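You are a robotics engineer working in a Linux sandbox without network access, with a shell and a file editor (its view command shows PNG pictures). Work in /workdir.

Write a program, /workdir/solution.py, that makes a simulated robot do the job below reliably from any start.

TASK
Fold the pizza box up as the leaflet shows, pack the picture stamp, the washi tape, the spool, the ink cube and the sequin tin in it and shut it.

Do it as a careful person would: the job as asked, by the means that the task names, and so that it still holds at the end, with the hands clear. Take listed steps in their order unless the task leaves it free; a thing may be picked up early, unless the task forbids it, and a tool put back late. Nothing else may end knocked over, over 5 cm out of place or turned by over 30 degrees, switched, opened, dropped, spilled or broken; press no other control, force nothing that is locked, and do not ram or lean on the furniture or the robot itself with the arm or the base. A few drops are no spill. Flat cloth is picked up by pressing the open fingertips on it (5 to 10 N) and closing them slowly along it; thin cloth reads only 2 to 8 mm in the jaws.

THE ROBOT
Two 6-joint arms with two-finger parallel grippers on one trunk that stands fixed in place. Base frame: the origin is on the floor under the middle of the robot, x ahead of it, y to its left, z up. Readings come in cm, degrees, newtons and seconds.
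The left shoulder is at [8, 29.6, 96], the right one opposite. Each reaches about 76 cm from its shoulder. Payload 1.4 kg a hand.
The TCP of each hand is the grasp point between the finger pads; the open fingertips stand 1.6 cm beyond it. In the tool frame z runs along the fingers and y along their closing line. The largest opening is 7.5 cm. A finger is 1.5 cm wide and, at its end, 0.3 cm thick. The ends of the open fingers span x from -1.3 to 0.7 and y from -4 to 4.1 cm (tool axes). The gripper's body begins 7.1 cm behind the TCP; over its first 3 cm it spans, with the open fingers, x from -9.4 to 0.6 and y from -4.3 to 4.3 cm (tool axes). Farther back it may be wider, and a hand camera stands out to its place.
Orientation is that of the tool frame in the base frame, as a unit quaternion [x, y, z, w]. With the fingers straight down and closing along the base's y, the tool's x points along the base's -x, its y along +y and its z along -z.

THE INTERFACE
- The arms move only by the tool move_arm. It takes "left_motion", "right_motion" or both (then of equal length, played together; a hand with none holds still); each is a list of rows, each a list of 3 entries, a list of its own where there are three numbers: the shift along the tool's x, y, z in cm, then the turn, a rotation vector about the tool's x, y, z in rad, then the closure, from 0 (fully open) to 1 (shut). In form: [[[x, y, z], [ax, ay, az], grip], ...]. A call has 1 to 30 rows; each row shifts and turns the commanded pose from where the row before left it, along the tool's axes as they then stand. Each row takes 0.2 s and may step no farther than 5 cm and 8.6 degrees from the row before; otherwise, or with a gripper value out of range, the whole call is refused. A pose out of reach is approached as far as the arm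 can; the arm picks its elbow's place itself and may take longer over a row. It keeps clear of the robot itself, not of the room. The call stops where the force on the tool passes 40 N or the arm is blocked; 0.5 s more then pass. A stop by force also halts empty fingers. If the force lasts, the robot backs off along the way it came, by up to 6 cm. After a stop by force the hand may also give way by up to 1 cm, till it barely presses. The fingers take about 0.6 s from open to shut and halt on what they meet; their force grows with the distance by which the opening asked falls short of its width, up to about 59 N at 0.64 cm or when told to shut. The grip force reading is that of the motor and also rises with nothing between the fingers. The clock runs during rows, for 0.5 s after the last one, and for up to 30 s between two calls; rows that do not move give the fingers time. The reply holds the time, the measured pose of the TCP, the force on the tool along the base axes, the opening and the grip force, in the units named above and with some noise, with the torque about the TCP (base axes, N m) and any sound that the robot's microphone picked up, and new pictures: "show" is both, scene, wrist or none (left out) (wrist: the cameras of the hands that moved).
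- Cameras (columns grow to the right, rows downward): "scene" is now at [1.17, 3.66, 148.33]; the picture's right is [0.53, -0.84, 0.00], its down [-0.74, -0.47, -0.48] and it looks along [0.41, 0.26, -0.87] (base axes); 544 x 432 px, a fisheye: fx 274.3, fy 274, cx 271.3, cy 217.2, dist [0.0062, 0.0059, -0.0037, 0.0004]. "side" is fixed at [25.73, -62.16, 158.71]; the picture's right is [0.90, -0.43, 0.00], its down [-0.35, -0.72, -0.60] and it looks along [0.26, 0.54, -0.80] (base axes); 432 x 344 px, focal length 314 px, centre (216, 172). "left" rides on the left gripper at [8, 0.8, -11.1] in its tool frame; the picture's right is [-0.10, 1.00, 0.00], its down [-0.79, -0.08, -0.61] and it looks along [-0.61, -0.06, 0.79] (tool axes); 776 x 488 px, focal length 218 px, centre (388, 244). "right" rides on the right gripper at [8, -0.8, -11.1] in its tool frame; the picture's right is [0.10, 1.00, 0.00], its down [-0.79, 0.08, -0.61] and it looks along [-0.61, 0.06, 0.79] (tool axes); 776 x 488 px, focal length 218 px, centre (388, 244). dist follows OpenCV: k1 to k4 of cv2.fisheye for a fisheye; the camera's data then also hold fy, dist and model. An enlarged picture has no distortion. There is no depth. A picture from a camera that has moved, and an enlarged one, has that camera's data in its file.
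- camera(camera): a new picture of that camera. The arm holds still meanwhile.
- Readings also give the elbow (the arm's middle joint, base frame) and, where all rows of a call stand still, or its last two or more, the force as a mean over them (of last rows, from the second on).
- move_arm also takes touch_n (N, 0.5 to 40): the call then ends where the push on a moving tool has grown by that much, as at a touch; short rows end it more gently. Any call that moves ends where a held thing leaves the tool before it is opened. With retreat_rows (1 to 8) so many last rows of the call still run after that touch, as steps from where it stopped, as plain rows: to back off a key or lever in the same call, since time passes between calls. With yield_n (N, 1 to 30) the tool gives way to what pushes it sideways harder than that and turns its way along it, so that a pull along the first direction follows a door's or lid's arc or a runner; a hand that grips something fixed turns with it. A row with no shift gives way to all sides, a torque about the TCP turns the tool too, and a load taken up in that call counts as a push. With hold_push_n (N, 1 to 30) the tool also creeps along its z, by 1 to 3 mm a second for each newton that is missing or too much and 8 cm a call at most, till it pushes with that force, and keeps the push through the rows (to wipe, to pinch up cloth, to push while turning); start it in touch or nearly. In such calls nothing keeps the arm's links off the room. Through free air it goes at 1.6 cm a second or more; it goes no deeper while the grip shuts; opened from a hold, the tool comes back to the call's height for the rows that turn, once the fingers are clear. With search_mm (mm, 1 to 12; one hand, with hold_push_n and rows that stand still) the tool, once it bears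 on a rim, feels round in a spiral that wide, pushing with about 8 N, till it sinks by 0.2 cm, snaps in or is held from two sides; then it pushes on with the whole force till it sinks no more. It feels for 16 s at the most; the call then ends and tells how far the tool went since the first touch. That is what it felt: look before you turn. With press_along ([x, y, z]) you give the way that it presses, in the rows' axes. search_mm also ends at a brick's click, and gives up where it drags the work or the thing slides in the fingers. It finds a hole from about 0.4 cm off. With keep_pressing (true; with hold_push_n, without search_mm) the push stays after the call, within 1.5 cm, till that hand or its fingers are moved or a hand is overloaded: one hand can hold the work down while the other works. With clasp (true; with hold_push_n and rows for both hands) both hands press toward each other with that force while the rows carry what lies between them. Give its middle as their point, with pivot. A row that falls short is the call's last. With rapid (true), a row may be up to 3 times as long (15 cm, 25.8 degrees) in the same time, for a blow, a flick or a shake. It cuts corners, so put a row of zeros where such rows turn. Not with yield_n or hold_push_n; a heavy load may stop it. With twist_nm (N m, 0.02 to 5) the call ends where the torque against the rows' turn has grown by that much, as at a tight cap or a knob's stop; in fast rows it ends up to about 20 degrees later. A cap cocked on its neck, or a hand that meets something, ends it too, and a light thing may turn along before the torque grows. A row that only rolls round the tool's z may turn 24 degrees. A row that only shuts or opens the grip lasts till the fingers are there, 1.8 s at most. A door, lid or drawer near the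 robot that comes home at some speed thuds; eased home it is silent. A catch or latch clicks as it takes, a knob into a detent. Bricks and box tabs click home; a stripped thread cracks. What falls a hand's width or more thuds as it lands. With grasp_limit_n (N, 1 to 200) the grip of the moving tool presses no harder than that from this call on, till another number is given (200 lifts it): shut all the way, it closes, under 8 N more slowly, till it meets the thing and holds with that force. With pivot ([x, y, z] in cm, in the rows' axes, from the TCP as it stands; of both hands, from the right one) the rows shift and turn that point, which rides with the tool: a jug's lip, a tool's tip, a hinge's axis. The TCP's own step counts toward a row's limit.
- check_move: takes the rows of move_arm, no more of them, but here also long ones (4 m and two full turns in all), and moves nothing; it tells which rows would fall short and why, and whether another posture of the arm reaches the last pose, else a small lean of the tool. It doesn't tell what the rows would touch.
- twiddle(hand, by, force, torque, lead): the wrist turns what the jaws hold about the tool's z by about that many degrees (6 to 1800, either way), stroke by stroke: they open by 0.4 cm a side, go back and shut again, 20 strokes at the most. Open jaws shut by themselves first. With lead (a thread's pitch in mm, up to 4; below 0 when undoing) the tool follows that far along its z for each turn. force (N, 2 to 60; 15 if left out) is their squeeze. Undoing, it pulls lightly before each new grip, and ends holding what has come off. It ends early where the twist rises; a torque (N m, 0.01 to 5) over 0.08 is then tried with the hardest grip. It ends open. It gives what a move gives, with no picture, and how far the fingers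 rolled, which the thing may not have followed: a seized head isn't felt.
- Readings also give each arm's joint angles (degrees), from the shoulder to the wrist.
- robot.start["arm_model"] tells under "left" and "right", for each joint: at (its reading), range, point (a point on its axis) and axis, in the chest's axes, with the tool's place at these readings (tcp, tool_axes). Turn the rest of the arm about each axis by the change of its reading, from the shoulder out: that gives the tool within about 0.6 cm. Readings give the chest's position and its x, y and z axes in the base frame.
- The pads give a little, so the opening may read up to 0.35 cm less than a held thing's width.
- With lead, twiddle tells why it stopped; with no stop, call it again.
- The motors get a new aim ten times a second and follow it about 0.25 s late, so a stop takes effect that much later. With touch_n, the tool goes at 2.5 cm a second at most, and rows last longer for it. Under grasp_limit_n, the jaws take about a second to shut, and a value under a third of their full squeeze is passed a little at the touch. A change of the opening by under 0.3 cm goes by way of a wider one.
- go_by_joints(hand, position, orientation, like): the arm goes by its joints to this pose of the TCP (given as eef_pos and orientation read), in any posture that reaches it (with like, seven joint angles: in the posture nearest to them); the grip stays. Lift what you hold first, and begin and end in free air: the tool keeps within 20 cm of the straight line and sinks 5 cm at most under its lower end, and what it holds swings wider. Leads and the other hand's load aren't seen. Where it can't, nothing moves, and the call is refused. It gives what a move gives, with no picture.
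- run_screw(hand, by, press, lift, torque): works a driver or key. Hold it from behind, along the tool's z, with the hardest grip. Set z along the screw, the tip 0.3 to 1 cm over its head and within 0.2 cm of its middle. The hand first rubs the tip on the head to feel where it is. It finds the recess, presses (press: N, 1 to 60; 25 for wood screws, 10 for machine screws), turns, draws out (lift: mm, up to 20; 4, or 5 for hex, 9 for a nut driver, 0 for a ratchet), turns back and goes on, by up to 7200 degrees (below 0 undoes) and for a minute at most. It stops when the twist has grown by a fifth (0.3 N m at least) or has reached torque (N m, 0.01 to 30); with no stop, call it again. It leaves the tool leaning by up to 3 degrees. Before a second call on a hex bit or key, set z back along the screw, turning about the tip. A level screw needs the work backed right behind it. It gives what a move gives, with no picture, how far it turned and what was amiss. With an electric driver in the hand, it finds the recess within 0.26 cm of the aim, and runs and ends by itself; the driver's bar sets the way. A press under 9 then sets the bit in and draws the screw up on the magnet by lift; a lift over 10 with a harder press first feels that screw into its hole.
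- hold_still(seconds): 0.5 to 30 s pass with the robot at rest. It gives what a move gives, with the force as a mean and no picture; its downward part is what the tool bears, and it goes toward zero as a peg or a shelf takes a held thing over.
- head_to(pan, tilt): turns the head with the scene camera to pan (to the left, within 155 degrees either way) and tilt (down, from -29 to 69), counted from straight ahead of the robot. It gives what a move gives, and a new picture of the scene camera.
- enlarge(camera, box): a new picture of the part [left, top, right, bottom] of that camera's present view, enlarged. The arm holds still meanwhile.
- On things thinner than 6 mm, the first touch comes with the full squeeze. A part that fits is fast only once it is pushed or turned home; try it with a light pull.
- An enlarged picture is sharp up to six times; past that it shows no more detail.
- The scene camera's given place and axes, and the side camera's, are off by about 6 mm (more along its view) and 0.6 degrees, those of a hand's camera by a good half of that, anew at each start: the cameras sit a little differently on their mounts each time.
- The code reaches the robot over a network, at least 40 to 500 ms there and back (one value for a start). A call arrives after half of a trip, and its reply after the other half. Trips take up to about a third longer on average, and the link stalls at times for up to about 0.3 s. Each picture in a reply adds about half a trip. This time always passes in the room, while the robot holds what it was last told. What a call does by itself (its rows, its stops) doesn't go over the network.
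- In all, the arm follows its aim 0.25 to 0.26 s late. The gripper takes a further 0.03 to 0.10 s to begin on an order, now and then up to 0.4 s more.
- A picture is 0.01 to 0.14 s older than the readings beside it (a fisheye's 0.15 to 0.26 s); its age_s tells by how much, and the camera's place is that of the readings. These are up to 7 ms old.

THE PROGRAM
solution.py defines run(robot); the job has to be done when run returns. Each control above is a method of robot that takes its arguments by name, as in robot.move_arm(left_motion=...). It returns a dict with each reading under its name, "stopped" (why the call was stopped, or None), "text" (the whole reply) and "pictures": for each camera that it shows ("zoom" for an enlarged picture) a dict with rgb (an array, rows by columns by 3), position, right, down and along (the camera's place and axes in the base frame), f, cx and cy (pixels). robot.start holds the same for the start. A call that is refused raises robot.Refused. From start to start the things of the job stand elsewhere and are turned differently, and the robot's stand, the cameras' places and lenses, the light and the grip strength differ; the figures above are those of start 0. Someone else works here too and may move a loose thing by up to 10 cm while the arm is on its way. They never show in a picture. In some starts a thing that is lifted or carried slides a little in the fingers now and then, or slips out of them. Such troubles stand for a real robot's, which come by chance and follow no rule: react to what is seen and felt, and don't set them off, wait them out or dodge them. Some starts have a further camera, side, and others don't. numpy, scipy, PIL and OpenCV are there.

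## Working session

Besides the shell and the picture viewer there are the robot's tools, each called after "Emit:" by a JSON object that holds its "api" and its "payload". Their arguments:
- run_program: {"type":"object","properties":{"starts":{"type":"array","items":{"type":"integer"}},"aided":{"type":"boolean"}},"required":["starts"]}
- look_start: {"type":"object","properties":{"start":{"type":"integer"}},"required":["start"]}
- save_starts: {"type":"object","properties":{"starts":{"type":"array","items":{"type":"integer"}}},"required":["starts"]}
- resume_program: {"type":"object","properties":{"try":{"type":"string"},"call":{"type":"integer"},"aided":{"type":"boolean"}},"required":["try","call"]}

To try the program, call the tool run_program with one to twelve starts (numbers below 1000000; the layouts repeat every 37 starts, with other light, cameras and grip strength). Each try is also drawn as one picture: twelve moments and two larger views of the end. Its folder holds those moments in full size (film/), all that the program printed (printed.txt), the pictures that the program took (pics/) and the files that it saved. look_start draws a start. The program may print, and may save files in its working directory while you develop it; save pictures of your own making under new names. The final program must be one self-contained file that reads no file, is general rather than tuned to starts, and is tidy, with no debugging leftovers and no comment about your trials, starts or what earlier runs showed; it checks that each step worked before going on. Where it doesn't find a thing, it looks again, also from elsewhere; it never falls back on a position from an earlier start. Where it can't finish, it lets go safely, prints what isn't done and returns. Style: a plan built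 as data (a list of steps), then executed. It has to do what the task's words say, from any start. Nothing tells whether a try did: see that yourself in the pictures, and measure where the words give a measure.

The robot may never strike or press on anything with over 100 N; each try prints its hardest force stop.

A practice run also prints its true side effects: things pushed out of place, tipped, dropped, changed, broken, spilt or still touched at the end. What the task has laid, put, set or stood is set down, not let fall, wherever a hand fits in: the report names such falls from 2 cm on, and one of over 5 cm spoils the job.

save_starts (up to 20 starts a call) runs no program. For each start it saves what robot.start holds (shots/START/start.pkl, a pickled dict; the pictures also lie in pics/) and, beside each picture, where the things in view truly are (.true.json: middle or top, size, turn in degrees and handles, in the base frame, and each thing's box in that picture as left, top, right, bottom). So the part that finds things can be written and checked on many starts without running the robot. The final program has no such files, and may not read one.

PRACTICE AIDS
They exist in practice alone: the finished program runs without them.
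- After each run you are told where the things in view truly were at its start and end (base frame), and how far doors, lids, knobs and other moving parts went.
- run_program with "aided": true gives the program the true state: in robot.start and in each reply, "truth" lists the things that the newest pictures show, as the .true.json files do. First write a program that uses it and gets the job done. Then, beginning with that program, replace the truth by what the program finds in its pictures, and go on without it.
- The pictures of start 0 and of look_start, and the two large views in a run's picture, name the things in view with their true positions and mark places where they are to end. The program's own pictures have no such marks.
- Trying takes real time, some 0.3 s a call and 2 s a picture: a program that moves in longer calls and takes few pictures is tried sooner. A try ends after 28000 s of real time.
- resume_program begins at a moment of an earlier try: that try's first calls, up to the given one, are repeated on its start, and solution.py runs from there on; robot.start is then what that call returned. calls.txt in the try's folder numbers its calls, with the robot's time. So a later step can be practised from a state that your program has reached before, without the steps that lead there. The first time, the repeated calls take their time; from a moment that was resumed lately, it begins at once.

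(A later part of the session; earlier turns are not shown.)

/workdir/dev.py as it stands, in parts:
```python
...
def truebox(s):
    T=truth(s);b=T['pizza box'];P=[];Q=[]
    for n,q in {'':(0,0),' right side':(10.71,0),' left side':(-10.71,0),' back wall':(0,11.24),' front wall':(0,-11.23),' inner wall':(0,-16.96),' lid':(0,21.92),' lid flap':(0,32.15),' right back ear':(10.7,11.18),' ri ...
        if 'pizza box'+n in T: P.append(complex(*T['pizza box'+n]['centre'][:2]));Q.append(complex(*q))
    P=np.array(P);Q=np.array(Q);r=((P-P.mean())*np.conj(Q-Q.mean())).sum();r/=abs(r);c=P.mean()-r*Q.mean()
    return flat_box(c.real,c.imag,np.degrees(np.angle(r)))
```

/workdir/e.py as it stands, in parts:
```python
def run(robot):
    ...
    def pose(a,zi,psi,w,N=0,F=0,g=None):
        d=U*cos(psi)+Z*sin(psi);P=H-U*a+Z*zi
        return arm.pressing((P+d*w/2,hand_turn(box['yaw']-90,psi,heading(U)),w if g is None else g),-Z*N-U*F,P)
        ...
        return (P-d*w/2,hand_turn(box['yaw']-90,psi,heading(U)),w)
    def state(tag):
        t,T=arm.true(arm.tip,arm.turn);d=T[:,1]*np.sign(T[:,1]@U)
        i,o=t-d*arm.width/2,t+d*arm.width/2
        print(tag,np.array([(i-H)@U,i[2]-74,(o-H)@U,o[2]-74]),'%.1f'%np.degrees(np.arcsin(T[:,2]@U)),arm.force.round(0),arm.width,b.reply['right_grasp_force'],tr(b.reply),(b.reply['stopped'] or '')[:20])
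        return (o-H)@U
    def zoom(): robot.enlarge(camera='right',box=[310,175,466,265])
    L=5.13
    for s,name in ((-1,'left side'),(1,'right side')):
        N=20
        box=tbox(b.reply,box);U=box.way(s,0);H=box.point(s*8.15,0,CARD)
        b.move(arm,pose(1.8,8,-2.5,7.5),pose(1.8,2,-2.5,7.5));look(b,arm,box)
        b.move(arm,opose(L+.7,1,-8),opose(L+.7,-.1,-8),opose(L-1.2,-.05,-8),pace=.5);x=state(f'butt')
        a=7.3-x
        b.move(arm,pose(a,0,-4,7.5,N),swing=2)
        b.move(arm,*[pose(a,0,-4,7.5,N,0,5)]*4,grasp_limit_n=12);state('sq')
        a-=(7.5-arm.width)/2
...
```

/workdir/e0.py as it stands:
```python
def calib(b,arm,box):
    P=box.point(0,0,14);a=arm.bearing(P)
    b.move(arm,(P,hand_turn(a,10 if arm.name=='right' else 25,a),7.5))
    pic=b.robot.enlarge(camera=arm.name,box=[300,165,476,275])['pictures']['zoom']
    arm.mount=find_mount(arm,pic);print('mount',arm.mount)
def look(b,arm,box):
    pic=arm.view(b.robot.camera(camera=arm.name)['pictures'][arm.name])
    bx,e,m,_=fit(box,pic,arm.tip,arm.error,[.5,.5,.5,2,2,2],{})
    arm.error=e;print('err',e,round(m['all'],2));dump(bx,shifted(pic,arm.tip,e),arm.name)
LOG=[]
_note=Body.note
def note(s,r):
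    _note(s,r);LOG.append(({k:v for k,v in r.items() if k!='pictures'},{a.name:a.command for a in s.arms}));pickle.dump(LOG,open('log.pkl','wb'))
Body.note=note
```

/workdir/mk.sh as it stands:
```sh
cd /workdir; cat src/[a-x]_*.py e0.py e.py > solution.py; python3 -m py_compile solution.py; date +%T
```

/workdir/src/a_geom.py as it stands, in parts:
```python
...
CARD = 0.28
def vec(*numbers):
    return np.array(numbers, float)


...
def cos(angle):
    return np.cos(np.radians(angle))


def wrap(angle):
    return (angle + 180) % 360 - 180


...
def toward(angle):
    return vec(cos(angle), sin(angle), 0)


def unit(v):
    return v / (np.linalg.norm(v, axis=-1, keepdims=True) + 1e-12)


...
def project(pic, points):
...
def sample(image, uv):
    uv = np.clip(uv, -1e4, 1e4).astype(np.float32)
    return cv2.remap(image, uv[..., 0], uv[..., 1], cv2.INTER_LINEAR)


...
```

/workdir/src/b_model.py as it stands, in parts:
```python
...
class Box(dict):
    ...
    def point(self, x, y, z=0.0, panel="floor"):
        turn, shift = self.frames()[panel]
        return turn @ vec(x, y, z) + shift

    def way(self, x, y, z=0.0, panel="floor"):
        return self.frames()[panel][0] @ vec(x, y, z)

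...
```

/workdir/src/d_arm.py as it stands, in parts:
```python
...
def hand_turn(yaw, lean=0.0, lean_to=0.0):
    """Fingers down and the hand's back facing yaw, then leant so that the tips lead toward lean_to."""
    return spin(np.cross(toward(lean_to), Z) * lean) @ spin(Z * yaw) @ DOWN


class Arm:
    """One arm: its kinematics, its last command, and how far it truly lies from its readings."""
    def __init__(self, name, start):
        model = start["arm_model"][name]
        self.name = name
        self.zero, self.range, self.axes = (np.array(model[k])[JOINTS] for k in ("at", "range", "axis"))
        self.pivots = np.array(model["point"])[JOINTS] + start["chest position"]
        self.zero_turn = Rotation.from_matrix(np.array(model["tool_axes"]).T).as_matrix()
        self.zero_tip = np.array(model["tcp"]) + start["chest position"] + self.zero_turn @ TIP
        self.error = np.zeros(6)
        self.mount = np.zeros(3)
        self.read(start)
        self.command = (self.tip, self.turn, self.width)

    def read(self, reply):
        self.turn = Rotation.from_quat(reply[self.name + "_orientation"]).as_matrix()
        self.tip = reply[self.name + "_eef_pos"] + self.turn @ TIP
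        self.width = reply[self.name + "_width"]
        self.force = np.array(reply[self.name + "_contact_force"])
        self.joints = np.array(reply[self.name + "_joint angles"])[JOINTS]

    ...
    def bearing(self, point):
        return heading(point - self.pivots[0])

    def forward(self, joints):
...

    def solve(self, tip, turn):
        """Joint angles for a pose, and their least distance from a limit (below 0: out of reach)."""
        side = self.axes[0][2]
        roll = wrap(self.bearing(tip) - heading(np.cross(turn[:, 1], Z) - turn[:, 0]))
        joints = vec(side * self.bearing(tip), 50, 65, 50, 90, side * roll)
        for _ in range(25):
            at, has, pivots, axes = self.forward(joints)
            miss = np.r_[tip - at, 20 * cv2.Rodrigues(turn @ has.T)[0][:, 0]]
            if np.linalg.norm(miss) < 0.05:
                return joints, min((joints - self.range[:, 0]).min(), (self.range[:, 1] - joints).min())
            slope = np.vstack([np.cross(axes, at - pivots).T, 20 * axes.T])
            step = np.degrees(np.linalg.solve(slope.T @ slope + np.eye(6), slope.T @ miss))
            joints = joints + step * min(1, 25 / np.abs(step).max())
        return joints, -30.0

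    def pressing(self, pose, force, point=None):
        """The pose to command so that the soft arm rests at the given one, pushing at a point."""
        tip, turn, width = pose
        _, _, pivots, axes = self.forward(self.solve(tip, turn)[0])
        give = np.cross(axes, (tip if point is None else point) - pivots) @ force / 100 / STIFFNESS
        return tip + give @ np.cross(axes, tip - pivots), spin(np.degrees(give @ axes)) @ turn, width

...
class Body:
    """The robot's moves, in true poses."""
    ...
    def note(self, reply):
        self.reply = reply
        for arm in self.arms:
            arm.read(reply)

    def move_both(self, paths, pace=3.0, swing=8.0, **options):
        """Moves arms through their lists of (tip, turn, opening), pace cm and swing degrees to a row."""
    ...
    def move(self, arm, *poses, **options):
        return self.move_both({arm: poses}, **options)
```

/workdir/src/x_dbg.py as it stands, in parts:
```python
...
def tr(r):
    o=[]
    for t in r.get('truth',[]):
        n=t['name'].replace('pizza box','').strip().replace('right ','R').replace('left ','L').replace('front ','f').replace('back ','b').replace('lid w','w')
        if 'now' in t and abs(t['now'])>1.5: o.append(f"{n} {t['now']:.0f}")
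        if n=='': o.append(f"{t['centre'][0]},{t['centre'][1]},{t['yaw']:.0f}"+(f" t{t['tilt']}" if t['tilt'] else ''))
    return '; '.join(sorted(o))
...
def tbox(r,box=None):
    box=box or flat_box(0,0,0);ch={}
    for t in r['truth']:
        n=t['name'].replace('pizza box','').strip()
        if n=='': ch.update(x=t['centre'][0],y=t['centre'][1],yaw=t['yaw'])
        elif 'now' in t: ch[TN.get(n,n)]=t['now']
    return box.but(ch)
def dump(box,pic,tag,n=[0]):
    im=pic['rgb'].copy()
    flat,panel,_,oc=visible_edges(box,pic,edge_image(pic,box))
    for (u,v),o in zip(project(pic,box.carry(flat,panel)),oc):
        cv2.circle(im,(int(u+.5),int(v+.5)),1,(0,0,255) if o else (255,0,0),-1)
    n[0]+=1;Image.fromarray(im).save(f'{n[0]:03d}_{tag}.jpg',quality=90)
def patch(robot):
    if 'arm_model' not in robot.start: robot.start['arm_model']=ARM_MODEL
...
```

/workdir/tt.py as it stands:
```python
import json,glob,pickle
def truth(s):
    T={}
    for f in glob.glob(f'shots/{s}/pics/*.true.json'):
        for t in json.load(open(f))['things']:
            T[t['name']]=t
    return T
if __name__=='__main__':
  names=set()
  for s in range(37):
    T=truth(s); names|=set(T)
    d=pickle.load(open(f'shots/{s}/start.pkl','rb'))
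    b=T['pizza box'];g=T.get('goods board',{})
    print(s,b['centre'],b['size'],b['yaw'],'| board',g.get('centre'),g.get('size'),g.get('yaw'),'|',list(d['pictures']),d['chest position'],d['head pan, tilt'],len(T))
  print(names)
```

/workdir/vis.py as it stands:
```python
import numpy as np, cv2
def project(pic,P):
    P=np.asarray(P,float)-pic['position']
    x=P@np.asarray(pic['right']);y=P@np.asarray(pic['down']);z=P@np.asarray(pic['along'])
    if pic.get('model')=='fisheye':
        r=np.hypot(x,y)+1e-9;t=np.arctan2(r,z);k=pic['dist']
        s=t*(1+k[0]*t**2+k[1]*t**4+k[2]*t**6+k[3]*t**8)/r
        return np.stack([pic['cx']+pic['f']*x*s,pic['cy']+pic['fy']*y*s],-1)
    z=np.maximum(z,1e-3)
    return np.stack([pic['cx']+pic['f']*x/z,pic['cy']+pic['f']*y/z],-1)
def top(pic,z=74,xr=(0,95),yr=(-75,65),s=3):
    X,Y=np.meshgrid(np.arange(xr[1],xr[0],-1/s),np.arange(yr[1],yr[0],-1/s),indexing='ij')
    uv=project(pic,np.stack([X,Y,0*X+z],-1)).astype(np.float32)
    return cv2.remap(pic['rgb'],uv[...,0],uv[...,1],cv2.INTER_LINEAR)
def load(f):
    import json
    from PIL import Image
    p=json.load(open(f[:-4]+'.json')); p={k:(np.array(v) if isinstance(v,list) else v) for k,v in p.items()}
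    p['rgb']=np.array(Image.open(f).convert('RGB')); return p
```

Emit:
{"api": "run_program", "payload": {"starts": [8], "aided": true}}

```text
start 8: the program ran to its end; ended at 122 s after 42 calls; force stops 0; side effects: none; picture: runs/018_start8/film.png
truly, at the start (base frame, cm): pizza box middle [39.3, -10.4, 74.1], turned 179.0 degrees; picture stamp middle [46.9, 28.5, 75.9], turned -79.0 degrees; pizza box inside top [39.3, -10.6, 74.3], turned 179.0 degrees; washi tape middle [56.1, 29.5, 75.7], turned -85.0 degrees; spool middle [52.2, 21.7, 76.3], turned -85.0 degrees; ink cube middle [42.6, 20.6, 75.8], turned -94.0 degrees; sequin tin middle [37.8, 27.6, 75.9], turned -85.0 degrees; pizza box right side middle [28.6, -10.2, 74.1], turned to -0.0 degrees (shut 90.0, open 0.0); pizza box right front ear middle [28.9, 1.1, 74.1], turned to -0.0 degrees (shut 90.0, open 0.0); pizza box front wall middle [39.6, 0.8, 74.1], turned to -0.0 degrees (shut 90.0, open 0.0); pizza box wall top middle [39.6, 3.7, 74.1], turned to -0.0 degrees (shut 90.0, open 0.0); pizza box right back ear middle [28.4, -21.4, 74.1], turned to 0.0 degrees (shut 90.0, open 0.0); pizza box inner wall middle [39.7, 6.6, 74.1], turned to -0.0 degrees (shut 90.0, open 0.0); pizza box back wall middle [39.1, -21.6, 74.1], turned to -0.0 degrees (shut 90.0, open 0.0); pizza box left side middle [50.0, -10.6, 74.1], turned to -0.0 degrees (shut 90.0, open 0.0); pizza box left front ear middle [50.3, 0.6, 74.1], turned to -0.0 degrees (shut 90.0, open 0.0)
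truly, at the end (base frame, cm): pizza box middle [40.9, -11.1, 74.1], turned 178.0 degrees; picture stamp middle [46.9, 28.5, 75.9], turned -79.0 degrees; pizza box inside top [40.9, -11.2, 74.3], turned 178.0 degrees; washi tape middle [56.1, 29.5, 75.7], turned -85.0 degrees; spool middle [52.2, 21.7, 76.3], turned -85.0 degrees; ink cube middle [42.6, 20.6, 75.8], turned -94.0 degrees; sequin tin middle [37.8, 27.6, 75.9], turned -85.0 degrees; pizza box right side middle [30.4, -10.6, 75.3], turned to 26.1 degrees (shut 90.0, open 0.0); pizza box right back ear middle [30.0, -21.8, 75.3], turned to 0.1 degrees (shut 90.0, open 0.0); pizza box right front ear middle [30.9, 0.6, 75.3], turned to -0.0 degrees (shut 90.0, open 0.0); pizza box back wall middle [40.4, -22.3, 74.2], turned to 0.1 degrees (shut 90.0, open 0.0); pizza box front wall middle [41.3, 0.1, 74.2], turned to 0.4 degrees (shut 90.0, open 0.0); pizza box wall top middle [41.5, 3.0, 74.2], turned to -0.0 degrees (shut 90.0, open 0.0); pizza box inner wall middle [41.6, 5.9, 74.2], turned to -0.0 degrees (shut 90.0, open 0.0); pizza box left side middle [51.6, -11.5, 74.3], turned to 3.6 degrees (shut 90.0, open 0.0); pizza box right lid wing middle [30.2, -32.9, 74.2], turned to 0.0 degrees (shut 90.0, open 0.0)
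truly, parts that move: pizza box right side turns from 90 (shut) to 0 (open) degrees: -0 at the start, -0 to 59.1 on the way, 26.1 at the end; pizza box right front ear turns from 90 (shut) to 0 (open) degrees: -0 at the start, -0 to -0 on the way, -0 at the end; pizza box front wall turns from 90 (shut) to 0 (open) degrees: -0 at the start, -0 to 0.5 on the way, 0.4 at the end; pizza box wall top turns from 90 (shut) to 0 (open) degrees: -0 at the start, -0 to -0 on the way, -0 at the end; pizza box right back ear turns from 90 (shut) to 0 (open) degrees: 0 at the start, 0 to 0.2 on the way, 0.1 at the end; pizza box inner wall turns from 90 (shut) to 0 (open) degrees: -0 at the start, -0 to -0 on the way, -0 at the end; pizza box back wall turns from 90 (shut) to 0 (open) degrees: -0 at the start, -0 to 0.2 on the way, 0.1 at the end; pizza box left side turns from 90 (shut) to 0 (open) degrees: -0 at the start, -0 to 3.6 on the way, 3.6 at the end
mount [ 0.32 -0.06 -0.44]
err [ 0.17  0.33  0.14 -1.56 -1.79  1.3 ] 0.93
butt [-2.12  0.71  5.39  0.08] -4.8 [8. 3. 1.] 7.53 0.1 39.3,-10.4,179 
sq [-0.76 -0.03  5.28 -0.33] -2.9 [-1.  1. 23.] 6.05 10.8 39.7,-10.4,179 
roll [-0.68 -0.26  3.94  1.81] 24.1 [ 1.  2. 19.] 5.07 0.0 39.7,-10.4,179; Lside 3 
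rel [-1.16  0.96  6.31  0.97] 0.1 [-8. -4.  2.] 7.47 0.0 39.6,-10.4,179; Lside 3 
39.6,-10.4,179; Lside 3
err [ 0.3   0.08  0.19 -1.19 -2.39  1.21] 0.99
butt [-3.17  0.99  4.25  0.02] -7.5 [-3. -2.  2.] 7.48 0.5 40.4,-10.6,178; Lside 3 
sq [-1.66 -0.    4.57 -0.18] -1.6 [-1.  3. 27.] 6.23 8.5 40.4,-10.6,178; Lside 3 
roll [-1.65  0.56  2.99  2.69] 24.7 [ 2.  2. 22.] 5.11 0.1 40.4,-10.6,178; Lside 4; Rside 10 
rel [-2.23  1.09  5.26  1.13] 0.3 [ 2.  2. -2.] 7.49 0.0 40.5,-10.7,178; Lside 4; Rside 10 
sq [-1.31  0.14  5.17  0.19] 0.4 [-3.  2. 22.] 6.48 13.7 40.4,-10.7,178; Lside 4; Rside 11 
roll 42 [-0.8   0.54  4.3   2.89] 24.8 [ 2.  4. 22.] 5.61 6.7 40.4,-10.7,178; Lside 4; Rside 39 
rel [-1.65  0.99  5.82  1.01] 0.1 [ 4.  3. -3.] 7.47 0.0 40.7,-10.8,177; Lside 4; Rside 15 
sq [-1.14  0.1   5.    0.16] 0.5 [-2.  2. 25.] 6.14 8.3 40.8,-10.8,177; Lside 4; Rside 16 
roll 47 [-1.12  0.55  3.93  2.81] 24.2 [ 1.  2. 24.] 5.53 4.7 40.8,-10.8,177; Lside 4; Rside 46 
rel [-1.68  1.16  5.79  1.2 ] 0.3 [ 0. -1.  1.] 7.47 0.1 40.9,-10.9,177; Lside 4; Rside 19 
sq [-1.42  0.13  4.94  0.17] 0.4 [-2.  2. 23.] 6.36 10.8 40.9,-10.9,177; Lside 4; Rside 20 
roll 52 [-1.44  0.48  3.88  2.91] 24.5 [ 2.  2. 25.] 5.85 6.7 40.9,-10.9,177; Lside 4; Rside 53 
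rel [-1.66  1.12  5.78  1.14] 0.1 [ 3.  3. -2.] 7.44 0.0 40.6,-11.0,178; Lside 4; Rside 22 
sq [-1.58  0.13  4.85  0.19] 0.6 [-2.  3. 22.] 6.43 12.2 40.6,-11.0,178; Lside 4; Rside 22 
roll 56 [-1.32  0.54  3.63  2.83] 24.7 [ 2.  4. 23.] 5.46 6.2 40.7,-11.0,178; Lside 4; Rside 55 
rel [-1.94  1.09  5.57  1.09] 0.0 [ 3.  4. -2.] 7.51 0.0 40.7,-11.1,178; Lside 4; Rside 24 
sq [-1.74  0.1   4.77  0.1 ] 0.0 [-2.  3. 22.] 6.51 13.8 40.7,-11.1,178; Lside 4; Rside 24 
roll 59 [-1.64  0.53  3.43  2.85] 24.6 [ 1.  0. 24.] 5.58 6.0 40.7,-11.1,178; Lside 4; Rside 59 
rel [-2.1   1.09  5.37  1.09] 0.0 [ 3.  3. -2.] 7.47 0.1 40.9,-11.1,178; Lside 4; Rside 26 
40.9,-11.1,178; Lside 4; Rside 26
40.9,-11.1,178; Lside 4; Rside 26
```

```bash
cd /workdir && python3 - <<'EOF'
s=open('e.py').read()
i=s.index("    for s,name in")
s=s[:i]+'''    for s,name in ((1,'right side'),):
        N=22
        box=tbox(b.reply,box);U=box.way(s,0);H=box.point(s*8.15,0,CARD)
        b.move(arm,pose(2.2,8,0,7.5),pose(2.2,4,0,7.5));look(b,arm,box)
        for k in range(5):
            box=tbox(b.reply,box);U=box.way(s,0);H=box.point(s*8.15,0,CARD);p=box[name]
            a=min(6,6.8-L*cos(p));w0=a+L*cos(p)
            b.move(arm,pose(a,1.5,0,7.5),pose(a,0,0,7.5),pose(a,0,0,7.5,N),pace=.6)
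            if p<40:
                b.move(arm,*[pose(a,0,0,w0,N,0,a)]*3,grasp_limit_n=13);state('sq')
                b.move(arm,pose(a,0,30,w0-1.2,N,0,a),swing=4);state(f'roll')
                b.move(arm,pose(a,0,10,a+.5,N,0,a),swing=3);state(f'back');psi=10
            else:
                psi=22
                b.move(arm,pose(a,0,8,7.5,N),pose(a,0,psi,a+.5,N),swing=3,pace=.4,grasp_limit_n=15);state(f'up')
                b.move(arm,*[pose(a,0,psi,a*.6,N)]*3,pace=.3);state(f'over')
            b.move(arm,*[pose(a,0.5,psi,7.5)]*2,pose(a,0.8,0,7.5),pose(a-1,7,0,7.5));state('rel')
            box=tbox(b.reply,box);H=box.point(s*8.15,0,CARD);b.move(arm,pose(min(6,6.8-L*cos(box[name])),7,0,7.5))
        print(tr(robot.hold_still(seconds=20)))
'''
open('e.py','w').write(s)
EOF
sh mk.sh
```

```text
13:38:46
```

Emit:
{"api": "resume_program", "payload": {"try": "018_start8", "call": 41, "aided": true}}

```text
start 8: the program ran to its end; ended at 192 s after 33 calls; force stops 0; side effects: none; picture: runs/019_start8/film.png
truly, at the start (base frame, cm): pizza box middle [39.3, -10.4, 74.1], turned 179.0 degrees; picture stamp middle [46.9, 28.5, 75.9], turned -79.0 degrees; pizza box inside top [39.3, -10.6, 74.3], turned 179.0 degrees; washi tape middle [56.1, 29.5, 75.7], turned -85.0 degrees; spool middle [52.2, 21.7, 76.3], turned -85.0 degrees; ink cube middle [42.6, 20.6, 75.8], turned -94.0 degrees; sequin tin middle [37.8, 27.6, 75.9], turned -85.0 degrees; pizza box right side middle [28.6, -10.2, 74.1], turned to -0.0 degrees (shut 90.0, open 0.0); pizza box right front ear middle [28.9, 1.1, 74.1], turned to -0.0 degrees (shut 90.0, open 0.0); pizza box front wall middle [39.6, 0.8, 74.1], turned to -0.0 degrees (shut 90.0, open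 0.0); pizza box wall top middle [39.6, 3.7, 74.1], turned to -0.0 degrees (shut 90.0, open 0.0); pizza box right back ear middle [28.4, -21.4, 74.1], turned to 0.0 degrees (shut 90.0, open 0.0); pizza box inner wall middle [39.7, 6.6, 74.1], turned to -0.0 degrees (shut 90.0, open 0.0); pizza box back wall middle [39.1, -21.6, 74.1], turned to -0.0 degrees (shut 90.0, open 0.0); pizza box left side middle [50.0, -10.6, 74.1], turned to -0.0 degrees (shut 90.0, open 0.0); pizza box left front ear middle [50.3, 0.6, 74.1], turned to -0.0 degrees (shut 90.0, open 0.0)
truly, at the end (base frame, cm): pizza box middle [41.8, -11.6, 74.1], turned 177.0 degrees; picture stamp middle [46.9, 28.5, 75.9], turned -79.0 degrees; pizza box inside top [41.8, -11.8, 74.3], turned 177.0 degrees; washi tape middle [56.1, 29.5, 75.7], turned -85.0 degrees; spool middle [52.2, 21.7, 76.3], turned -85.0 degrees; ink cube middle [42.6, 20.6, 75.8], turned -94.0 degrees; sequin tin middle [37.8, 27.6, 75.9], turned -85.0 degrees; pizza box right side middle [33.0, -11.1, 76.6], turned to 75.5 degrees (shut 90.0, open 0.0); pizza box right front ear middle [33.7, 0.1, 76.6], turned to -0.7 degrees (shut 90.0, open 0.0); pizza box right back ear middle [32.4, -22.3, 76.6], turned to -0.7 degrees (shut 90.0, open 0.0); pizza box front wall middle [42.5, -0.4, 74.2], turned to 0.3 degrees (shut 90.0, open 0.0); pizza box back wall middle [41.2, -22.8, 74.1], turned to 0.0 degrees (shut 90.0, open 0.0); pizza box wall top middle [42.6, 2.5, 74.2], turned to -0.1 degrees (shut 90.0, open 0.0); pizza box left side middle [52.5, -12.2, 74.3], turned to 3.6 degrees (shut 90.0, open 0.0); pizza box inner wall middle [42.8, 5.3, 74.2], turned to -0.0 degrees (shut 90.0, open 0.0); pizza box left front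 ear middle [53.1, -1.0, 74.3], turned to 0.1 degrees (shut 90.0, open 0.0)
truly, parts that move: pizza box right side turns from 90 (shut) to 0 (open) degrees: -0 at the start, -0 to 136.9 on the way, 75.5 at the end; pizza box right front ear turns from 90 (shut) to 0 (open) degrees: -0 at the start, -4.3 to -0 on the way, -0.7 at the end; pizza box front wall turns from 90 (shut) to 0 (open) degrees: -0 at the start, -0 to 0.5 on the way, 0.3 at the end; pizza box wall top turns from 90 (shut) to 0 (open) degrees: -0 at the start, -0.1 to -0 on the way, -0.1 at the end; pizza box right back ear turns from 90 (shut) to 0 (open) degrees: 0 at the start, -4.3 to 0.2 on the way, -0.7 at the end; pizza box inner wall turns from 90 (shut) to 0 (open) degrees: -0 at the start, -0 to -0 on the way, -0 at the end; pizza box back wall turns from 90 (shut) to 0 (open) degrees: -0 at the start, -0 to 0.2 on the way, 0 at the end; pizza box left side turns from 90 (shut) to 0 (open) degrees: -0 at the start, -0 to 3.6 on the way, 3.6 at the end
mount [ 0.38 -0.07 -0.44]
err [ 0.35  0.05  0.11 -1.17 -2.47  1.18] 1.0
sq [-2.09 -0.05  4.77  0.06] 0.9 [-3.  2. 25.] 6.86 13.2 40.9,-11.1,178; Lside 4; Rside 26 
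roll [-0.7   0.64  2.73  2.79] 32.0 [ 4.  4. 20.] 4.05 15.1 41.4,-11.2,177; Lside 4; Rside 66 
back [-0.71  0.35  2.45  1.16] 14.3 [ 0.  3. 24.] 3.27 3.6 41.4,-11.2,177; Lside 4; Rside 64 
rel [-1.4   7.13  6.11  7.11] -0.1 [ 1.  0. -1.] 7.51 0.1 41.8,-11.5,177; Lside 4; Rside 35 
sq [-2.39  0.01  3.75 -0.  ] -0.1 [ 1.  2. 22.] 6.14 2.9 41.8,-11.5,177; Lside 4; Rside 44 
roll [-2.32  0.49  0.06  1.76] 28.1 [ 7.  4. 21.] 2.7 0.3 41.7,-11.5,177; Lside 4; Rside 111 
back [-2.25  0.13  0.35  0.62] 10.7 [ 3.  3. 25.] 2.65 0.1 41.7,-11.5,177; Lside 4; Rside 97 
rel [-1.84  7.05  5.64  7.03] -0.1 [ 1. -0. -2.] 7.48 0.0 41.8,-11.5,177; Lside 4; Rside 56 
up [-3.81  0.29  0.32  1.96] 22.1 [ 0.  3. 26.] 4.45 0.1 41.7,-11.5,177; Lside 4; Rside 102 
over [-3.47  0.37 -1.13  1.38] 23.3 [-1.  3. 26.] 2.55 5.1 41.7,-11.5,177; Lside 4; Rside 135 
rel [-3.14  7.15  4.35  7.15] 0.0 [ 1.  1. -2.] 7.49 0.2 41.7,-11.5,177; Lside 4; Rside 68 
up [-4.68  0.32  0.33  2.36] 22.2 [-0.  2. 25.] 5.41 0.1 41.7,-11.5,177; Lside 4; Rside 100 
over [-4.27  0.38 -1.46  1.61] 23.6 [ 2.  1. 24.] 3.06 4.1 41.7,-11.5,177; Lside 4; Rbear -3; Rfear -3; Rside 136 
rel [-4.1   7.27  3.39  7.3 ] 0.2 [ 5.  4. -3.] 7.49 0.1 41.7,-11.6,177; Lside 4; Rside 73 
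up [-5.06  0.29  0.37  2.51] 22.3 [-1.  3. 25.] 5.87 0.0 41.7,-11.6,177; Lside 4; Rside 99 
over [-4.56  0.4  -1.62  1.7 ] 24.0 [ 2.  2. 23.] 3.22 4.6 41.7,-11.6,177; Lside 4; Rbear -4; Rfear -4; Rside 137 
rel [-4.37  7.18  3.12  7.19] 0.1 [ 1.  0. -2.] 7.49 0.0 41.8,-11.6,177; Lside 4; Rside 76 
41.8,-11.6,177; Lside 4; Rside 76
```

```bash
cd /workdir && python3 - <<'EOF'
s=open('e.py').read()
s=s.replace("for k in range(5):","for k in range(3):").replace("state(f'over')","state(f'over');b.note(robot.hold_still(seconds=(5,20,1)[k]));state('held')").replace("pose(2.2,4,0,7.5))","pose(3.2,7,0,7.5))").replace("a*.6,N)]*3,pace=.3)","a*.5,N)]*3,pace=.3)").replace("seconds=20)))","seconds=3)))")
open('e.py','w').write(s)
EOF
sh mk.sh; tail -2 runs/019_start8/calls.txt
```

```text
13:42:32
73 171.1 s move_arm
74 191.7 s hold_still
```

Emit:
{"api": "resume_program", "payload": {"try": "019_start8", "call": 73, "aided": true}}

```text
start 8: the program ran to its end; ended at 248 s after 24 calls; force stops 0; side effects: none; picture: runs/020_start8/film.png
truly, at the start (base frame, cm): pizza box middle [39.3, -10.4, 74.1], turned 179.0 degrees; picture stamp middle [46.9, 28.5, 75.9], turned -79.0 degrees; pizza box inside top [39.3, -10.6, 74.3], turned 179.0 degrees; washi tape middle [56.1, 29.5, 75.7], turned -85.0 degrees; spool middle [52.2, 21.7, 76.3], turned -85.0 degrees; ink cube middle [42.6, 20.6, 75.8], turned -94.0 degrees; sequin tin middle [37.8, 27.6, 75.9], turned -85.0 degrees; pizza box right side middle [28.6, -10.2, 74.1], turned to -0.0 degrees (shut 90.0, open 0.0); pizza box right front ear middle [28.9, 1.1, 74.1], turned to -0.0 degrees (shut 90.0, open 0.0); pizza box front wall middle [39.6, 0.8, 74.1], turned to -0.0 degrees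 (shut 90.0, open 0.0); pizza box wall top middle [39.6, 3.7, 74.1], turned to -0.0 degrees (shut 90.0, open 0.0); pizza box right back ear middle [28.4, -21.4, 74.1], turned to 0.0 degrees (shut 90.0, open 0.0); pizza box inner wall middle [39.7, 6.6, 74.1], turned to -0.0 degrees (shut 90.0, open 0.0); pizza box back wall middle [39.1, -21.6, 74.1], turned to -0.0 degrees (shut 90.0, open 0.0); pizza box left side middle [50.0, -10.6, 74.1], turned to -0.0 degrees (shut 90.0, open 0.0); pizza box left front ear middle [50.3, 0.6, 74.1], turned to -0.0 degrees (shut 90.0, open 0.0)
truly, at the end (base frame, cm): pizza box middle [42.2, -11.9, 74.1], turned 177.0 degrees; picture stamp middle [46.9, 28.5, 75.9], turned -79.0 degrees; pizza box inside top [42.2, -12.1, 74.3], turned 177.0 degrees; washi tape middle [56.1, 29.5, 75.7], turned -85.0 degrees; spool middle [52.2, 21.7, 76.3], turned -85.0 degrees; ink cube middle [42.6, 20.6, 75.8], turned -94.0 degrees; sequin tin middle [37.8, 27.6, 75.9], turned -85.0 degrees; pizza box right side middle [33.8, -11.4, 76.7], turned to 82.9 degrees (shut 90.0, open 0.0); pizza box right back ear middle [33.1, -22.6, 76.7], turned to 0.6 degrees (shut 90.0, open 0.0); pizza box right front ear middle [34.5, -0.2, 76.7], turned to 0.6 degrees (shut 90.0, open 0.0); pizza box back wall middle [41.6, -23.1, 74.1], turned to 0.0 degrees (shut 90.0, open 0.0); pizza box front wall middle [42.9, -0.7, 74.2], turned to 0.0 degrees (shut 90.0, open 0.0); pizza box wall top middle [43.1, 2.2, 74.2], turned to -0.1 degrees (shut 90.0, open 0.0); pizza box left side middle [52.9, -12.6, 74.3], turned to 3.7 degrees (shut 90.0, open 0.0); pizza box inner wall middle [43.3, 5.0, 74.2], turned to -0.0 degrees (shut 90.0, open 0.0); pizza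 box left back ear middle [52.2, -23.7, 74.3], turned to 0.3 degrees (shut 90.0, open 0.0)
truly, parts that move: pizza box right side turns from 90 (shut) to 0 (open) degrees: -0 at the start, -0 to 139.8 on the way, 82.9 at the end; pizza box right front ear turns from 90 (shut) to 0 (open) degrees: -0 at the start, -10.7 to 0.6 on the way, 0.6 at the end; pizza box front wall turns from 90 (shut) to 0 (open) degrees: -0 at the start, -0 to 0.4 on the way, 0 at the end; pizza box wall top turns from 90 (shut) to 0 (open) degrees: -0 at the start, -0.1 to -0 on the way, -0.1 at the end; pizza box right back ear turns from 90 (shut) to 0 (open) degrees: 0 at the start, -10.7 to 0.6 on the way, 0.6 at the end; pizza box inner wall turns from 90 (shut) to 0 (open) degrees: -0 at the start, -0 to -0 on the way, -0 at the end; pizza box back wall turns from 90 (shut) to 0 (open) degrees: -0 at the start, -0 to 0.1 on the way, 0 at the end; pizza box left side turns from 90 (shut) to 0 (open) degrees: -0 at the start, -0 to 3.7 on the way, 3.7 at the end
mount [ 0.34 -0.08 -0.43]
err [ 0.25  0.19  0.24 -1.36 -1.97  1.2 ] 0.95
up [-5.2   0.37  0.38  2.67] 22.4 [ 1.  2. 26.] 6.04 0.0 41.8,-11.6,177; Lside 4; Rside 100 
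over [-4.32  0.53 -1.63  1.82] 25.6 [-0.  0. 23.] 2.98 4.5 41.8,-11.6,177; Lside 4; Rbear -8; Rfear -8; Rside 138 
held [-4.    0.57 -1.48  1.79] 25.9 [-1.  1. 21.] 2.8 3.5 41.8,-11.6,177; Lside 4; Rbear -4; Rfear -4; Rside 136 
rel [-4.61  7.45  2.92  7.46] 0.1 [-0.  1. -3.] 7.53 0.0 42.0,-11.7,177; Lside 4; Rside 80 
up [-5.57  0.33  0.58  2.93] 23.0 [ 3.  3. 26.] 6.68 0.0 42.0,-11.7,177; Lside 4; Rside 98 
over [-4.42  0.58 -1.7   1.89] 25.7 [ 5.  4. 20.] 3.01 4.8 41.9,-11.7,177; Lside 4; Rbear -10; Rfear -10; Rside 140 
held [-4.35  0.56 -1.67  1.85] 25.7 [ 2.  2. 20.] 2.98 4.0 41.9,-11.8,177; Lside 4; Rbear -10; Rfear -10; Rside 139 
rel [-4.85  7.53  2.64  7.54] 0.1 [ 3.  1. -3.] 7.49 0.0 42.1,-11.9,177; Lside 4; Rside 83 
up [-5.65  0.38  0.6   3.07] 23.4 [ 2.  4. 25.] 6.8 0.1 42.1,-11.9,177; Lside 4; Rside 97 
over [-4.7   0.6  -1.8   1.99] 25.6 [-4. -0. 18.] 3.21 3.5 42.0,-11.9,177; Lside 4; Rbear -10; Rfear -10; Rside 140 
held [-4.51  0.55 -1.74  1.89] 25.9 [ 1.  1. 22.] 3.08 4.4 42.0,-11.9,177; Lside 4; Rbear -11; Rfear -11; Rside 140 
rel [-4.84  7.59  2.67  7.63] 0.3 [ 2. -0. -1.] 7.51 0.0 42.2,-11.9,177; Lside 4; Rside 83 
42.2,-11.9,177; Lside 4; Rside 83
```

```bash
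cd /workdir
cp e.py e_019.py; cat > e.py <<'EOF'
def run(robot):
    patch(robot);b=Body(robot);R=b.right;L=b.left
    b.move_both({L:[(vec(34,24,92),hand_turn(-90,55,-90),7.5)],R:[(vec(34,-8,92),hand_turn(0),4)]})
    out=[]
    for yaw in (0,90):
        b.move(R,*[(vec(34,-8,92),hand_turn(yaw),4)]*2)
        pic=robot.camera(camera='left')['pictures']['left']
        u,v=project(pic,R.tip+Z*9)
        z=robot.enlarge(camera='left',box=[int(u-85),int(v-75),int(u+85),int(v+75)])['pictures']['zoom']
        out.append((z,R.tip,R.turn))
    pickle.dump(out,open('shape.pkl','wb'))
EOF
sh mk.sh
```

```text
13:47:07
```

Emit:
{"api": "run_program", "payload": {"starts": [8], "aided": true}}

```text
start 8: the program ran to its end; ended at 8 s after 7 calls; force stops 0; side effects: none; picture: runs/021_start8/film.png
truly, at the start (base frame, cm): pizza box middle [39.3, -10.4, 74.1], turned 179.0 degrees; picture stamp middle [46.9, 28.5, 75.9], turned -79.0 degrees; pizza box inside top [39.3, -10.6, 74.3], turned 179.0 degrees; washi tape middle [56.1, 29.5, 75.7], turned -85.0 degrees; spool middle [52.2, 21.7, 76.3], turned -85.0 degrees; ink cube middle [42.6, 20.6, 75.8], turned -94.0 degrees; sequin tin middle [37.8, 27.6, 75.9], turned -85.0 degrees; pizza box right side middle [28.6, -10.2, 74.1], turned to -0.0 degrees (shut 90.0, open 0.0); pizza box right front ear middle [28.9, 1.1, 74.1], turned to -0.0 degrees (shut 90.0, open 0.0); pizza box front wall middle [39.6, 0.8, 74.1], turned to -0.0 degrees (shut 90.0, open 0.0); pizza box wall top middle [39.6, 3.7, 74.1], turned to -0.0 degrees (shut 90.0, open 0.0); pizza box right back ear middle [28.4, -21.4, 74.1], turned to 0.0 degrees (shut 90.0, open 0.0); pizza box inner wall middle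 [39.7, 6.6, 74.1], turned to -0.0 degrees (shut 90.0, open 0.0); pizza box back wall middle [39.1, -21.6, 74.1], turned to -0.0 degrees (shut 90.0, open 0.0); pizza box left side middle [50.0, -10.6, 74.1], turned to -0.0 degrees (shut 90.0, open 0.0); pizza box left front ear middle [50.3, 0.6, 74.1], turned to -0.0 degrees (shut 90.0, open 0.0)
truly, at the end (base frame, cm): pizza box middle [39.3, -10.4, 74.1], turned 179.0 degrees; picture stamp middle [46.9, 28.5, 75.9], turned -79.0 degrees; pizza box inside top [39.3, -10.6, 74.3], turned 179.0 degrees; washi tape middle [56.1, 29.5, 75.7], turned -85.0 degrees; spool middle [52.2, 21.7, 76.3], turned -85.0 degrees; ink cube middle [42.6, 20.6, 75.8], turned -94.0 degrees; sequin tin middle [37.8, 27.6, 75.9], turned -85.0 degrees; pizza box right side middle [28.6, -10.2, 74.1], turned to -0.0 degrees (shut 90.0, open 0.0); pizza box front wall middle [39.6, 0.8, 74.1], turned to -0.0 degrees (shut 90.0, open 0.0); pizza box right front ear middle [28.9, 1.1, 74.1], turned to -0.0 degrees (shut 90.0, open 0.0); goods board middle [47.2, 25.1, 74.4], turned -85.0 degrees; pizza box wall top middle [39.6, 3.7, 74.1], turned to -0.0 degrees (shut 90.0, open 0.0); pizza box back wall middle [39.1, -21.6, 74.1], turned to -0.0 degrees (shut 90.0, open 0.0); pizza box right back ear middle [28.4, -21.4, 74.1], turned to 0.0 degrees (shut 90.0, open 0.0); pizza box inner wall middle [39.7, 6.6, 74.1], turned to -0.0 degrees (shut 90.0, open 0.0); pizza box left side middle [50.0, -10.6, 74.1], turned to -0.0 degrees (shut 90.0, open 0.0)
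truly, parts that move: pizza box right side turns from 90 (shut) to 0 (open) degrees: -0 at the start, -0 to -0 on the way, -0 at the end; pizza box right front ear turns from 90 (shut) to 0 (open) degrees: -0 at the start, -0 to -0 on the way, -0 at the end; pizza box front wall turns from 90 (shut) to 0 (open) degrees: -0 at the start, -0 to -0 on the way, -0 at the end; pizza box wall top turns from 90 (shut) to 0 (open) degrees: -0 at the start, -0 to -0 on the way, -0 at the end; pizza box right back ear turns from 90 (shut) to 0 (open) degrees: 0 at the start, 0 to 0 on the way, 0 at the end; pizza box inner wall turns from 90 (shut) to 0 (open) degrees: -0 at the start, -0 to -0 on the way, -0 at the end; pizza box back wall turns from 90 (shut) to 0 (open) degrees: -0 at the start, -0 to -0 on the way, -0 at the end; pizza box left side turns from 90 (shut) to 0 (open) degrees: -0 at the start, -0 to -0 on the way, -0 at the end
```

```bash
cd /workdir && cat dev.py && cat > t1.py <<'EOF'
from dev import *
import pickle
ims=[]
for k,(z,tip,turn) in enumerate(pickle.load(open('runs/021_start8/shape.pkl','rb'))):
    s=18
    a,h=np.meshgrid(np.arange(-13,13,1/s),np.arange(22,-2,-1/s))
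    loc=np.stack([a,0*a,-h],-1) if k==0 else np.stack([0*a,a,-h],-1)
    im=sample(z['rgb'],project(z,tip+loc@turn.T));im=(255*(im/255.)**.6).astype(np.uint8).copy()
    for g in range(-12,13,2): cv2.line(im,(int((g+13)*s),0),(int((g+13)*s),999),(255,0,0) if g==0 else (0,160,255),1)
    for g in range(0,22,2): cv2.line(im,(0,int((22-g)*s)),(999,int((22-g)*s)),(255,0,0) if g%10==0 else (0,160,255),1)
    ims.append(im)
cv2.imwrite('pics/m.png',np.hstack(ims)[...,::-1])
EOF
python3 t1.py
```

```text
import glob,json,pickle,time
from PIL import Image
for f in sorted(glob.glob('/workdir/src/[a-w]_*.py')): exec(compile(open(f).read(),f,'exec'))
np.set_printoptions(precision=2,suppress=True,linewidth=170)
from vis import load
from tt import truth
def draw(box,pic,k=1):
    im=cv2.resize(pic['rgb'],None,fx=k,fy=k,interpolation=cv2.INTER_CUBIC)
    flat,panel,n,oc=visible_edges(box,pic,edge_image(pic,box))
    for (u,v),o in zip(project(pic,box.carry(flat,panel)),oc):
        cv2.circle(im,(int((u+.5)*k),int((v+.5)*k)),1,(0,0,255) if o else (255,0,0),-1)
    return im
def show(ims,cols=2):
    H=max(i.shape[0] for i in ims);W=max(i.shape[1] for i in ims);cols=min(cols,len(ims))
    M=Image.new('RGB',(W*cols,H*((len(ims)+cols-1)//cols)))
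    for k,i in enumerate(ims): M.paste(Image.fromarray(i),(W*(k%cols),H*(k//cols)))
    M.save('/workdir/pics/m.png')
def truebox(s):
    T=truth(s);b=T['pizza box'];P=[];Q=[]
    for n,q in {'':(0,0),' right side':(10.71,0),' left side':(-10.71,0),' back wall':(0,11.24),' front wall':(0,-11.23),' inner wall':(0,-16.96),' lid':(0,21.92),' lid flap':(0,32.15),' right back ear':(10.7,11.18),' right front ear':(10.7,-11.24),' left front ear':(-10.7,-11.24),' right lid wing':(9.69,22.26)}.items():
        if 'pizza box'+n in T: P.append(complex(*T['pizza box'+n]['centre'][:2]));Q.append(complex(*q))
    P=np.array(P);Q=np.array(Q);r=((P-P.mean())*np.conj(Q-Q.mean())).sum();r/=abs(r);c=P.mean()-r*Q.mean()
    return flat_box(c.real,c.imag,np.degrees(np.angle(r)))
```

View /workdir/pics/m.png

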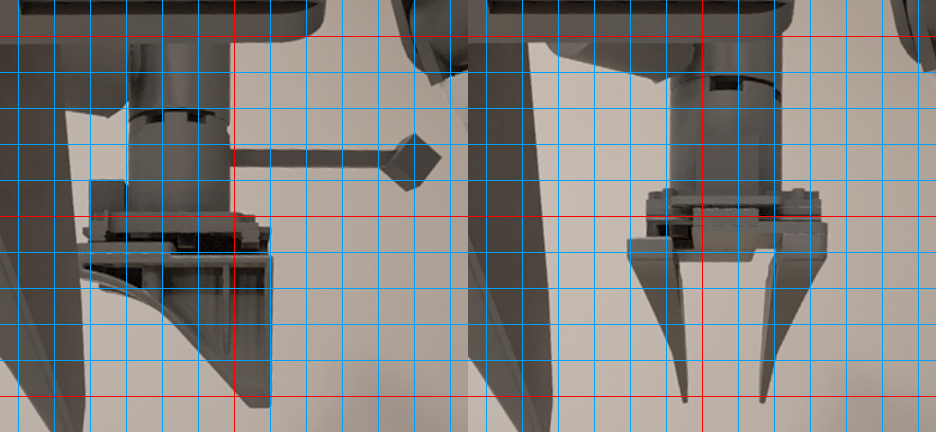

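```bash
cd /workdir
cat > t1.py <<'EOF'
from dev import *
print(list(truth(8).keys()))
for s in range(37):
    T=truth(s);b=truebox(s);g=T.get('goods board');l=[T[k] for k in T if 'leaflet' in k];t=[T[k] for k in T if 'table' in k or 'bench' in k]
    print(s,'%.0f %.0f %.0f'%(b['x'],b['y'],b['yaw']%360),'| board',g and (np.round(g['centre'][:2]),g['yaw']),'| leaf',l and np.round(l[0]['centre'][:2]),t and (t[0]['centre'],t[0]['size']))
EOF
python3 t1.py
```

```text
['pizza box', 'picture stamp', 'pizza box inside', 'washi tape', 'spool', 'ink cube', 'sequin tin', 'pizza box right side', 'pizza box right front ear', 'pizza box front wall', 'pizza box wall top', 'pizza box right back ear', 'pizza box inner wall', 'pizza box back wall', 'pizza box left side', 'pizza box left front ear']
0 51 -14 153 | board (array([51., 18.]), -65.0) | leaf [] []
1 51 -24 354 | board None | leaf [] []
2 41 -7 181 | board (array([47., 37.]), 137.0) | leaf [] []
3 33 -1 160 | board (array([42., 34.]), 41.0) | leaf [] []
4 44 -15 181 | board (array([51., 18.]), -106.0) | leaf [] []
5 55 -31 144 | board None | leaf [] []
6 50 -17 178 | board (array([45., 21.]), -159.0) | leaf [] []
7 51 -9 159 | board None | leaf [] []
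8 39 -10 179 | board None | leaf [] []
9 45 -19 172 | board None | leaf [] []
10 51 -29 172 | board (array([54.,  7.]), 100.0) | leaf [] []
11 35 -29 148 | board (array([36., 25.]), -108.0) | leaf [] []
12 48 -6 170 | board (array([50., 29.]), 63.0) | leaf [] []
13 47 -17 169 | board (array([50., 13.]), 104.0) | leaf [] []
14 44 -10 153 | board (array([33., 27.]), 174.0) | leaf [] []
15 48 -19 192 | board (array([51., 24.]), 23.0) | leaf [] []
16 47 -21 171 | board None | leaf [] []
17 53 -22 177 | board (array([51., 18.]), -160.0) | leaf [] []
18 49 -19 184 | board (array([45., 20.]), 140.0) | leaf [] []
19 44 -31 347 | board None | leaf [] []
20 35 -15 187 | board (array([41., 20.]), -123.0) | leaf [] []
21 35 -15 189 | board None | leaf [] []
22 48 -25 203 | board (array([46., 20.]), -168.0) | leaf [] []
23 46 -16 345 | board (array([51., 28.]), -74.0) | leaf [] []
24 46 -8 142 | board (array([41., 27.]), -145.0) | leaf [] []
25 50 -14 177 | board None | leaf [] []
26 44 -20 163 | board None | leaf [] []
27 39 -29 351 | board (array([45., 26.]), 58.0) | leaf [] []
28 33 -18 193 | board (array([39., 16.]), -179.0) | leaf [] []
29 44 -7 173 | board (array([52., 21.]), 80.0) | leaf [] []
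30 47 -9 185 | board (array([46., 26.]), 76.0) | leaf [] []
31 42 -17 177 | board (array([49., 30.]), -3.0) | leaf [] []
32 47 -14 186 | board (array([42., 26.]), 120.0) | leaf [] []
33 38 -13 160 | board None | leaf [] []
34 37 -29 190 | board (array([37., 10.]), -25.0) | leaf [] []
35 33 -31 188 | board (array([43.,  4.]), -85.0) | leaf [] []
36 52 -11 157 | board None | leaf [] []
```

```bash
cd /workdir && python3 - <<'EOF'
s=open('src/d_arm.py').read()
i=s.index("    def solve(self");j=s.index("    def pressing")
s=s[:i]+'''    def posture(self, tip, turn):
        """The six angles that the links make at given poses; nan where these are out of reach."""
        wrist = tip + turn @ self.wrist - self.pivots[0]
        out = unit(wrist * (1, 1, 0))
        across, fingers = np.cross(Z, out), turn[..., 2]
        hand = np.angle((fingers * out).sum(-1) + 1j * fingers[..., 2])
        shoulder, upper, fore, last = self.links
        span = (wrist * out).sum(-1) + 1j * wrist[..., 2] - shoulder - abs(last) * np.exp(1j * hand)
        bend = (abs(span) ** 2 - abs(upper) ** 2 - abs(fore) ** 2) / (2 * abs(upper * fore))
        elbow = -np.arccos(np.where(abs(bend) < 1, bend, np.nan))
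        rise = np.angle(span / (abs(upper) + abs(fore) * np.exp(1j * np.nan_to_num(elbow))))
        axle = np.cross(fingers, across)
        roll = np.arctan2((axle * turn[..., 1]).sum(-1), (axle * turn[..., 0]).sum(-1))
        return np.degrees(np.stack([np.arctan2(out[..., 1], out[..., 0]), rise, elbow, hand - rise - elbow,
                                    np.arcsin((fingers * across).sum(-1).clip(-1, 1)), roll], -1))

    def solve(self, tip, turn):
        """Joint angles for poses, and their least distance from a limit (below 0: out of reach)."""
        middle = self.range.mean(1)
        joints = middle + wrap(self.zero + self.signs * (self.posture(tip, turn) - self.zero_posture) - middle)
        margin = (self.range[:, 1] - middle - abs(joints - middle) - (0, 0, 15, 0, 0, 0)).min(-1)
        return joints, np.nan_to_num(margin, nan=-60.0)

'''+s[j:]
s=s.replace('''        self.error = np.zeros(6)
        self.mount''','''        wrist = self.pivots[5] + self.axes[5] * ((self.pivots[4] - self.pivots[5]) @ self.axes[5])
        self.wrist = (wrist - self.zero_tip) @ self.zero_turn
        self.links = np.diff(np.vstack([self.pivots[:4], wrist]) @ (toward(self.bearing(wrist)) + 1j * Z))
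        self.zero_posture = self.posture(self.zero_tip, self.zero_turn)
        self.signs = np.sign(wrap(self.posture(*self.forward(self.zero + 1)[:2]) - self.zero_posture))
        self.error = np.zeros(6)
        self.mount''')
open('src/d_arm.py','w').write(s)
EOF
cat > t1.py <<'EOF'
from dev import *
rng=np.random.default_rng(0)
for s in (0,8,20):
  st=pickle.load(open(f'shots/{s}/start.pkl','rb'))
  for n in ('left','right'):
    a=Arm(n,st);e=[]
    for k in range(200):
        j=np.array([rng.uniform(-60,60),rng.uniform(10,80),rng.uniform(40,140),rng.uniform(-60,80),rng.uniform(30,150),rng.uniform(-115,115)])
        t,T=a.forward(j)[:2];e.append(a.solve(t,T)[0]-j)
    print(s,n,np.abs(e).max(0),a.links.round(1),a.signs,st['chest position'])
EOF
python3 t1.py
```

```text
0 left [0.   0.02 0.02 0.02 0.01 0.01] [ 2.  +4.1j  9.1+24.8j 25.2 -1.4j -0.  -7.4j] [-1. -1. -1. -1.  1.  1.] [-0.0, -0.01, 95.99]
0 right [0.01 0.03 0.05 0.03 0.02 0.02] [ 2.  +4.1j  8.6+25.j  25.2 -1.6j  0.  -7.4j] [ 1. -1. -1. -1. -1. -1.] [-0.0, -0.01, 95.99]
8 left [0.01 0.02 0.03 0.02 0.01 0.01] [ 2.  +4.1j 10.3+24.3j 25.2 -0.9j  0.  -7.4j] [-1. -1. -1. -1.  1.  1.] [0.0, 0.01, 96.01]
8 right [0.   0.04 0.07 0.03 0.   0.01] [ 2.  +4.1j 11.1+24.j  25.2 -0.6j  0.  -7.4j] [ 1. -1. -1. -1. -1. -1.] [0.0, 0.01, 96.01]
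20 left [0.01 0.01 0.03 0.02 0.01 0.01] [ 2.  +4.1j  5.1+25.9j 25.1 -2.5j -0.  -7.4j] [-1. -1. -1. -1.  1.  1.] [0.01, 0.0, 95.98]
20 right [0.01 0.02 0.03 0.02 0.02 0.02] [ 2.  +4.1j  7.2+25.4j 25.  +3.6j  0.  -7.4j] [ 1. -1. -1. -1. -1. -1.] [0.01, 0.0, 95.98]
```

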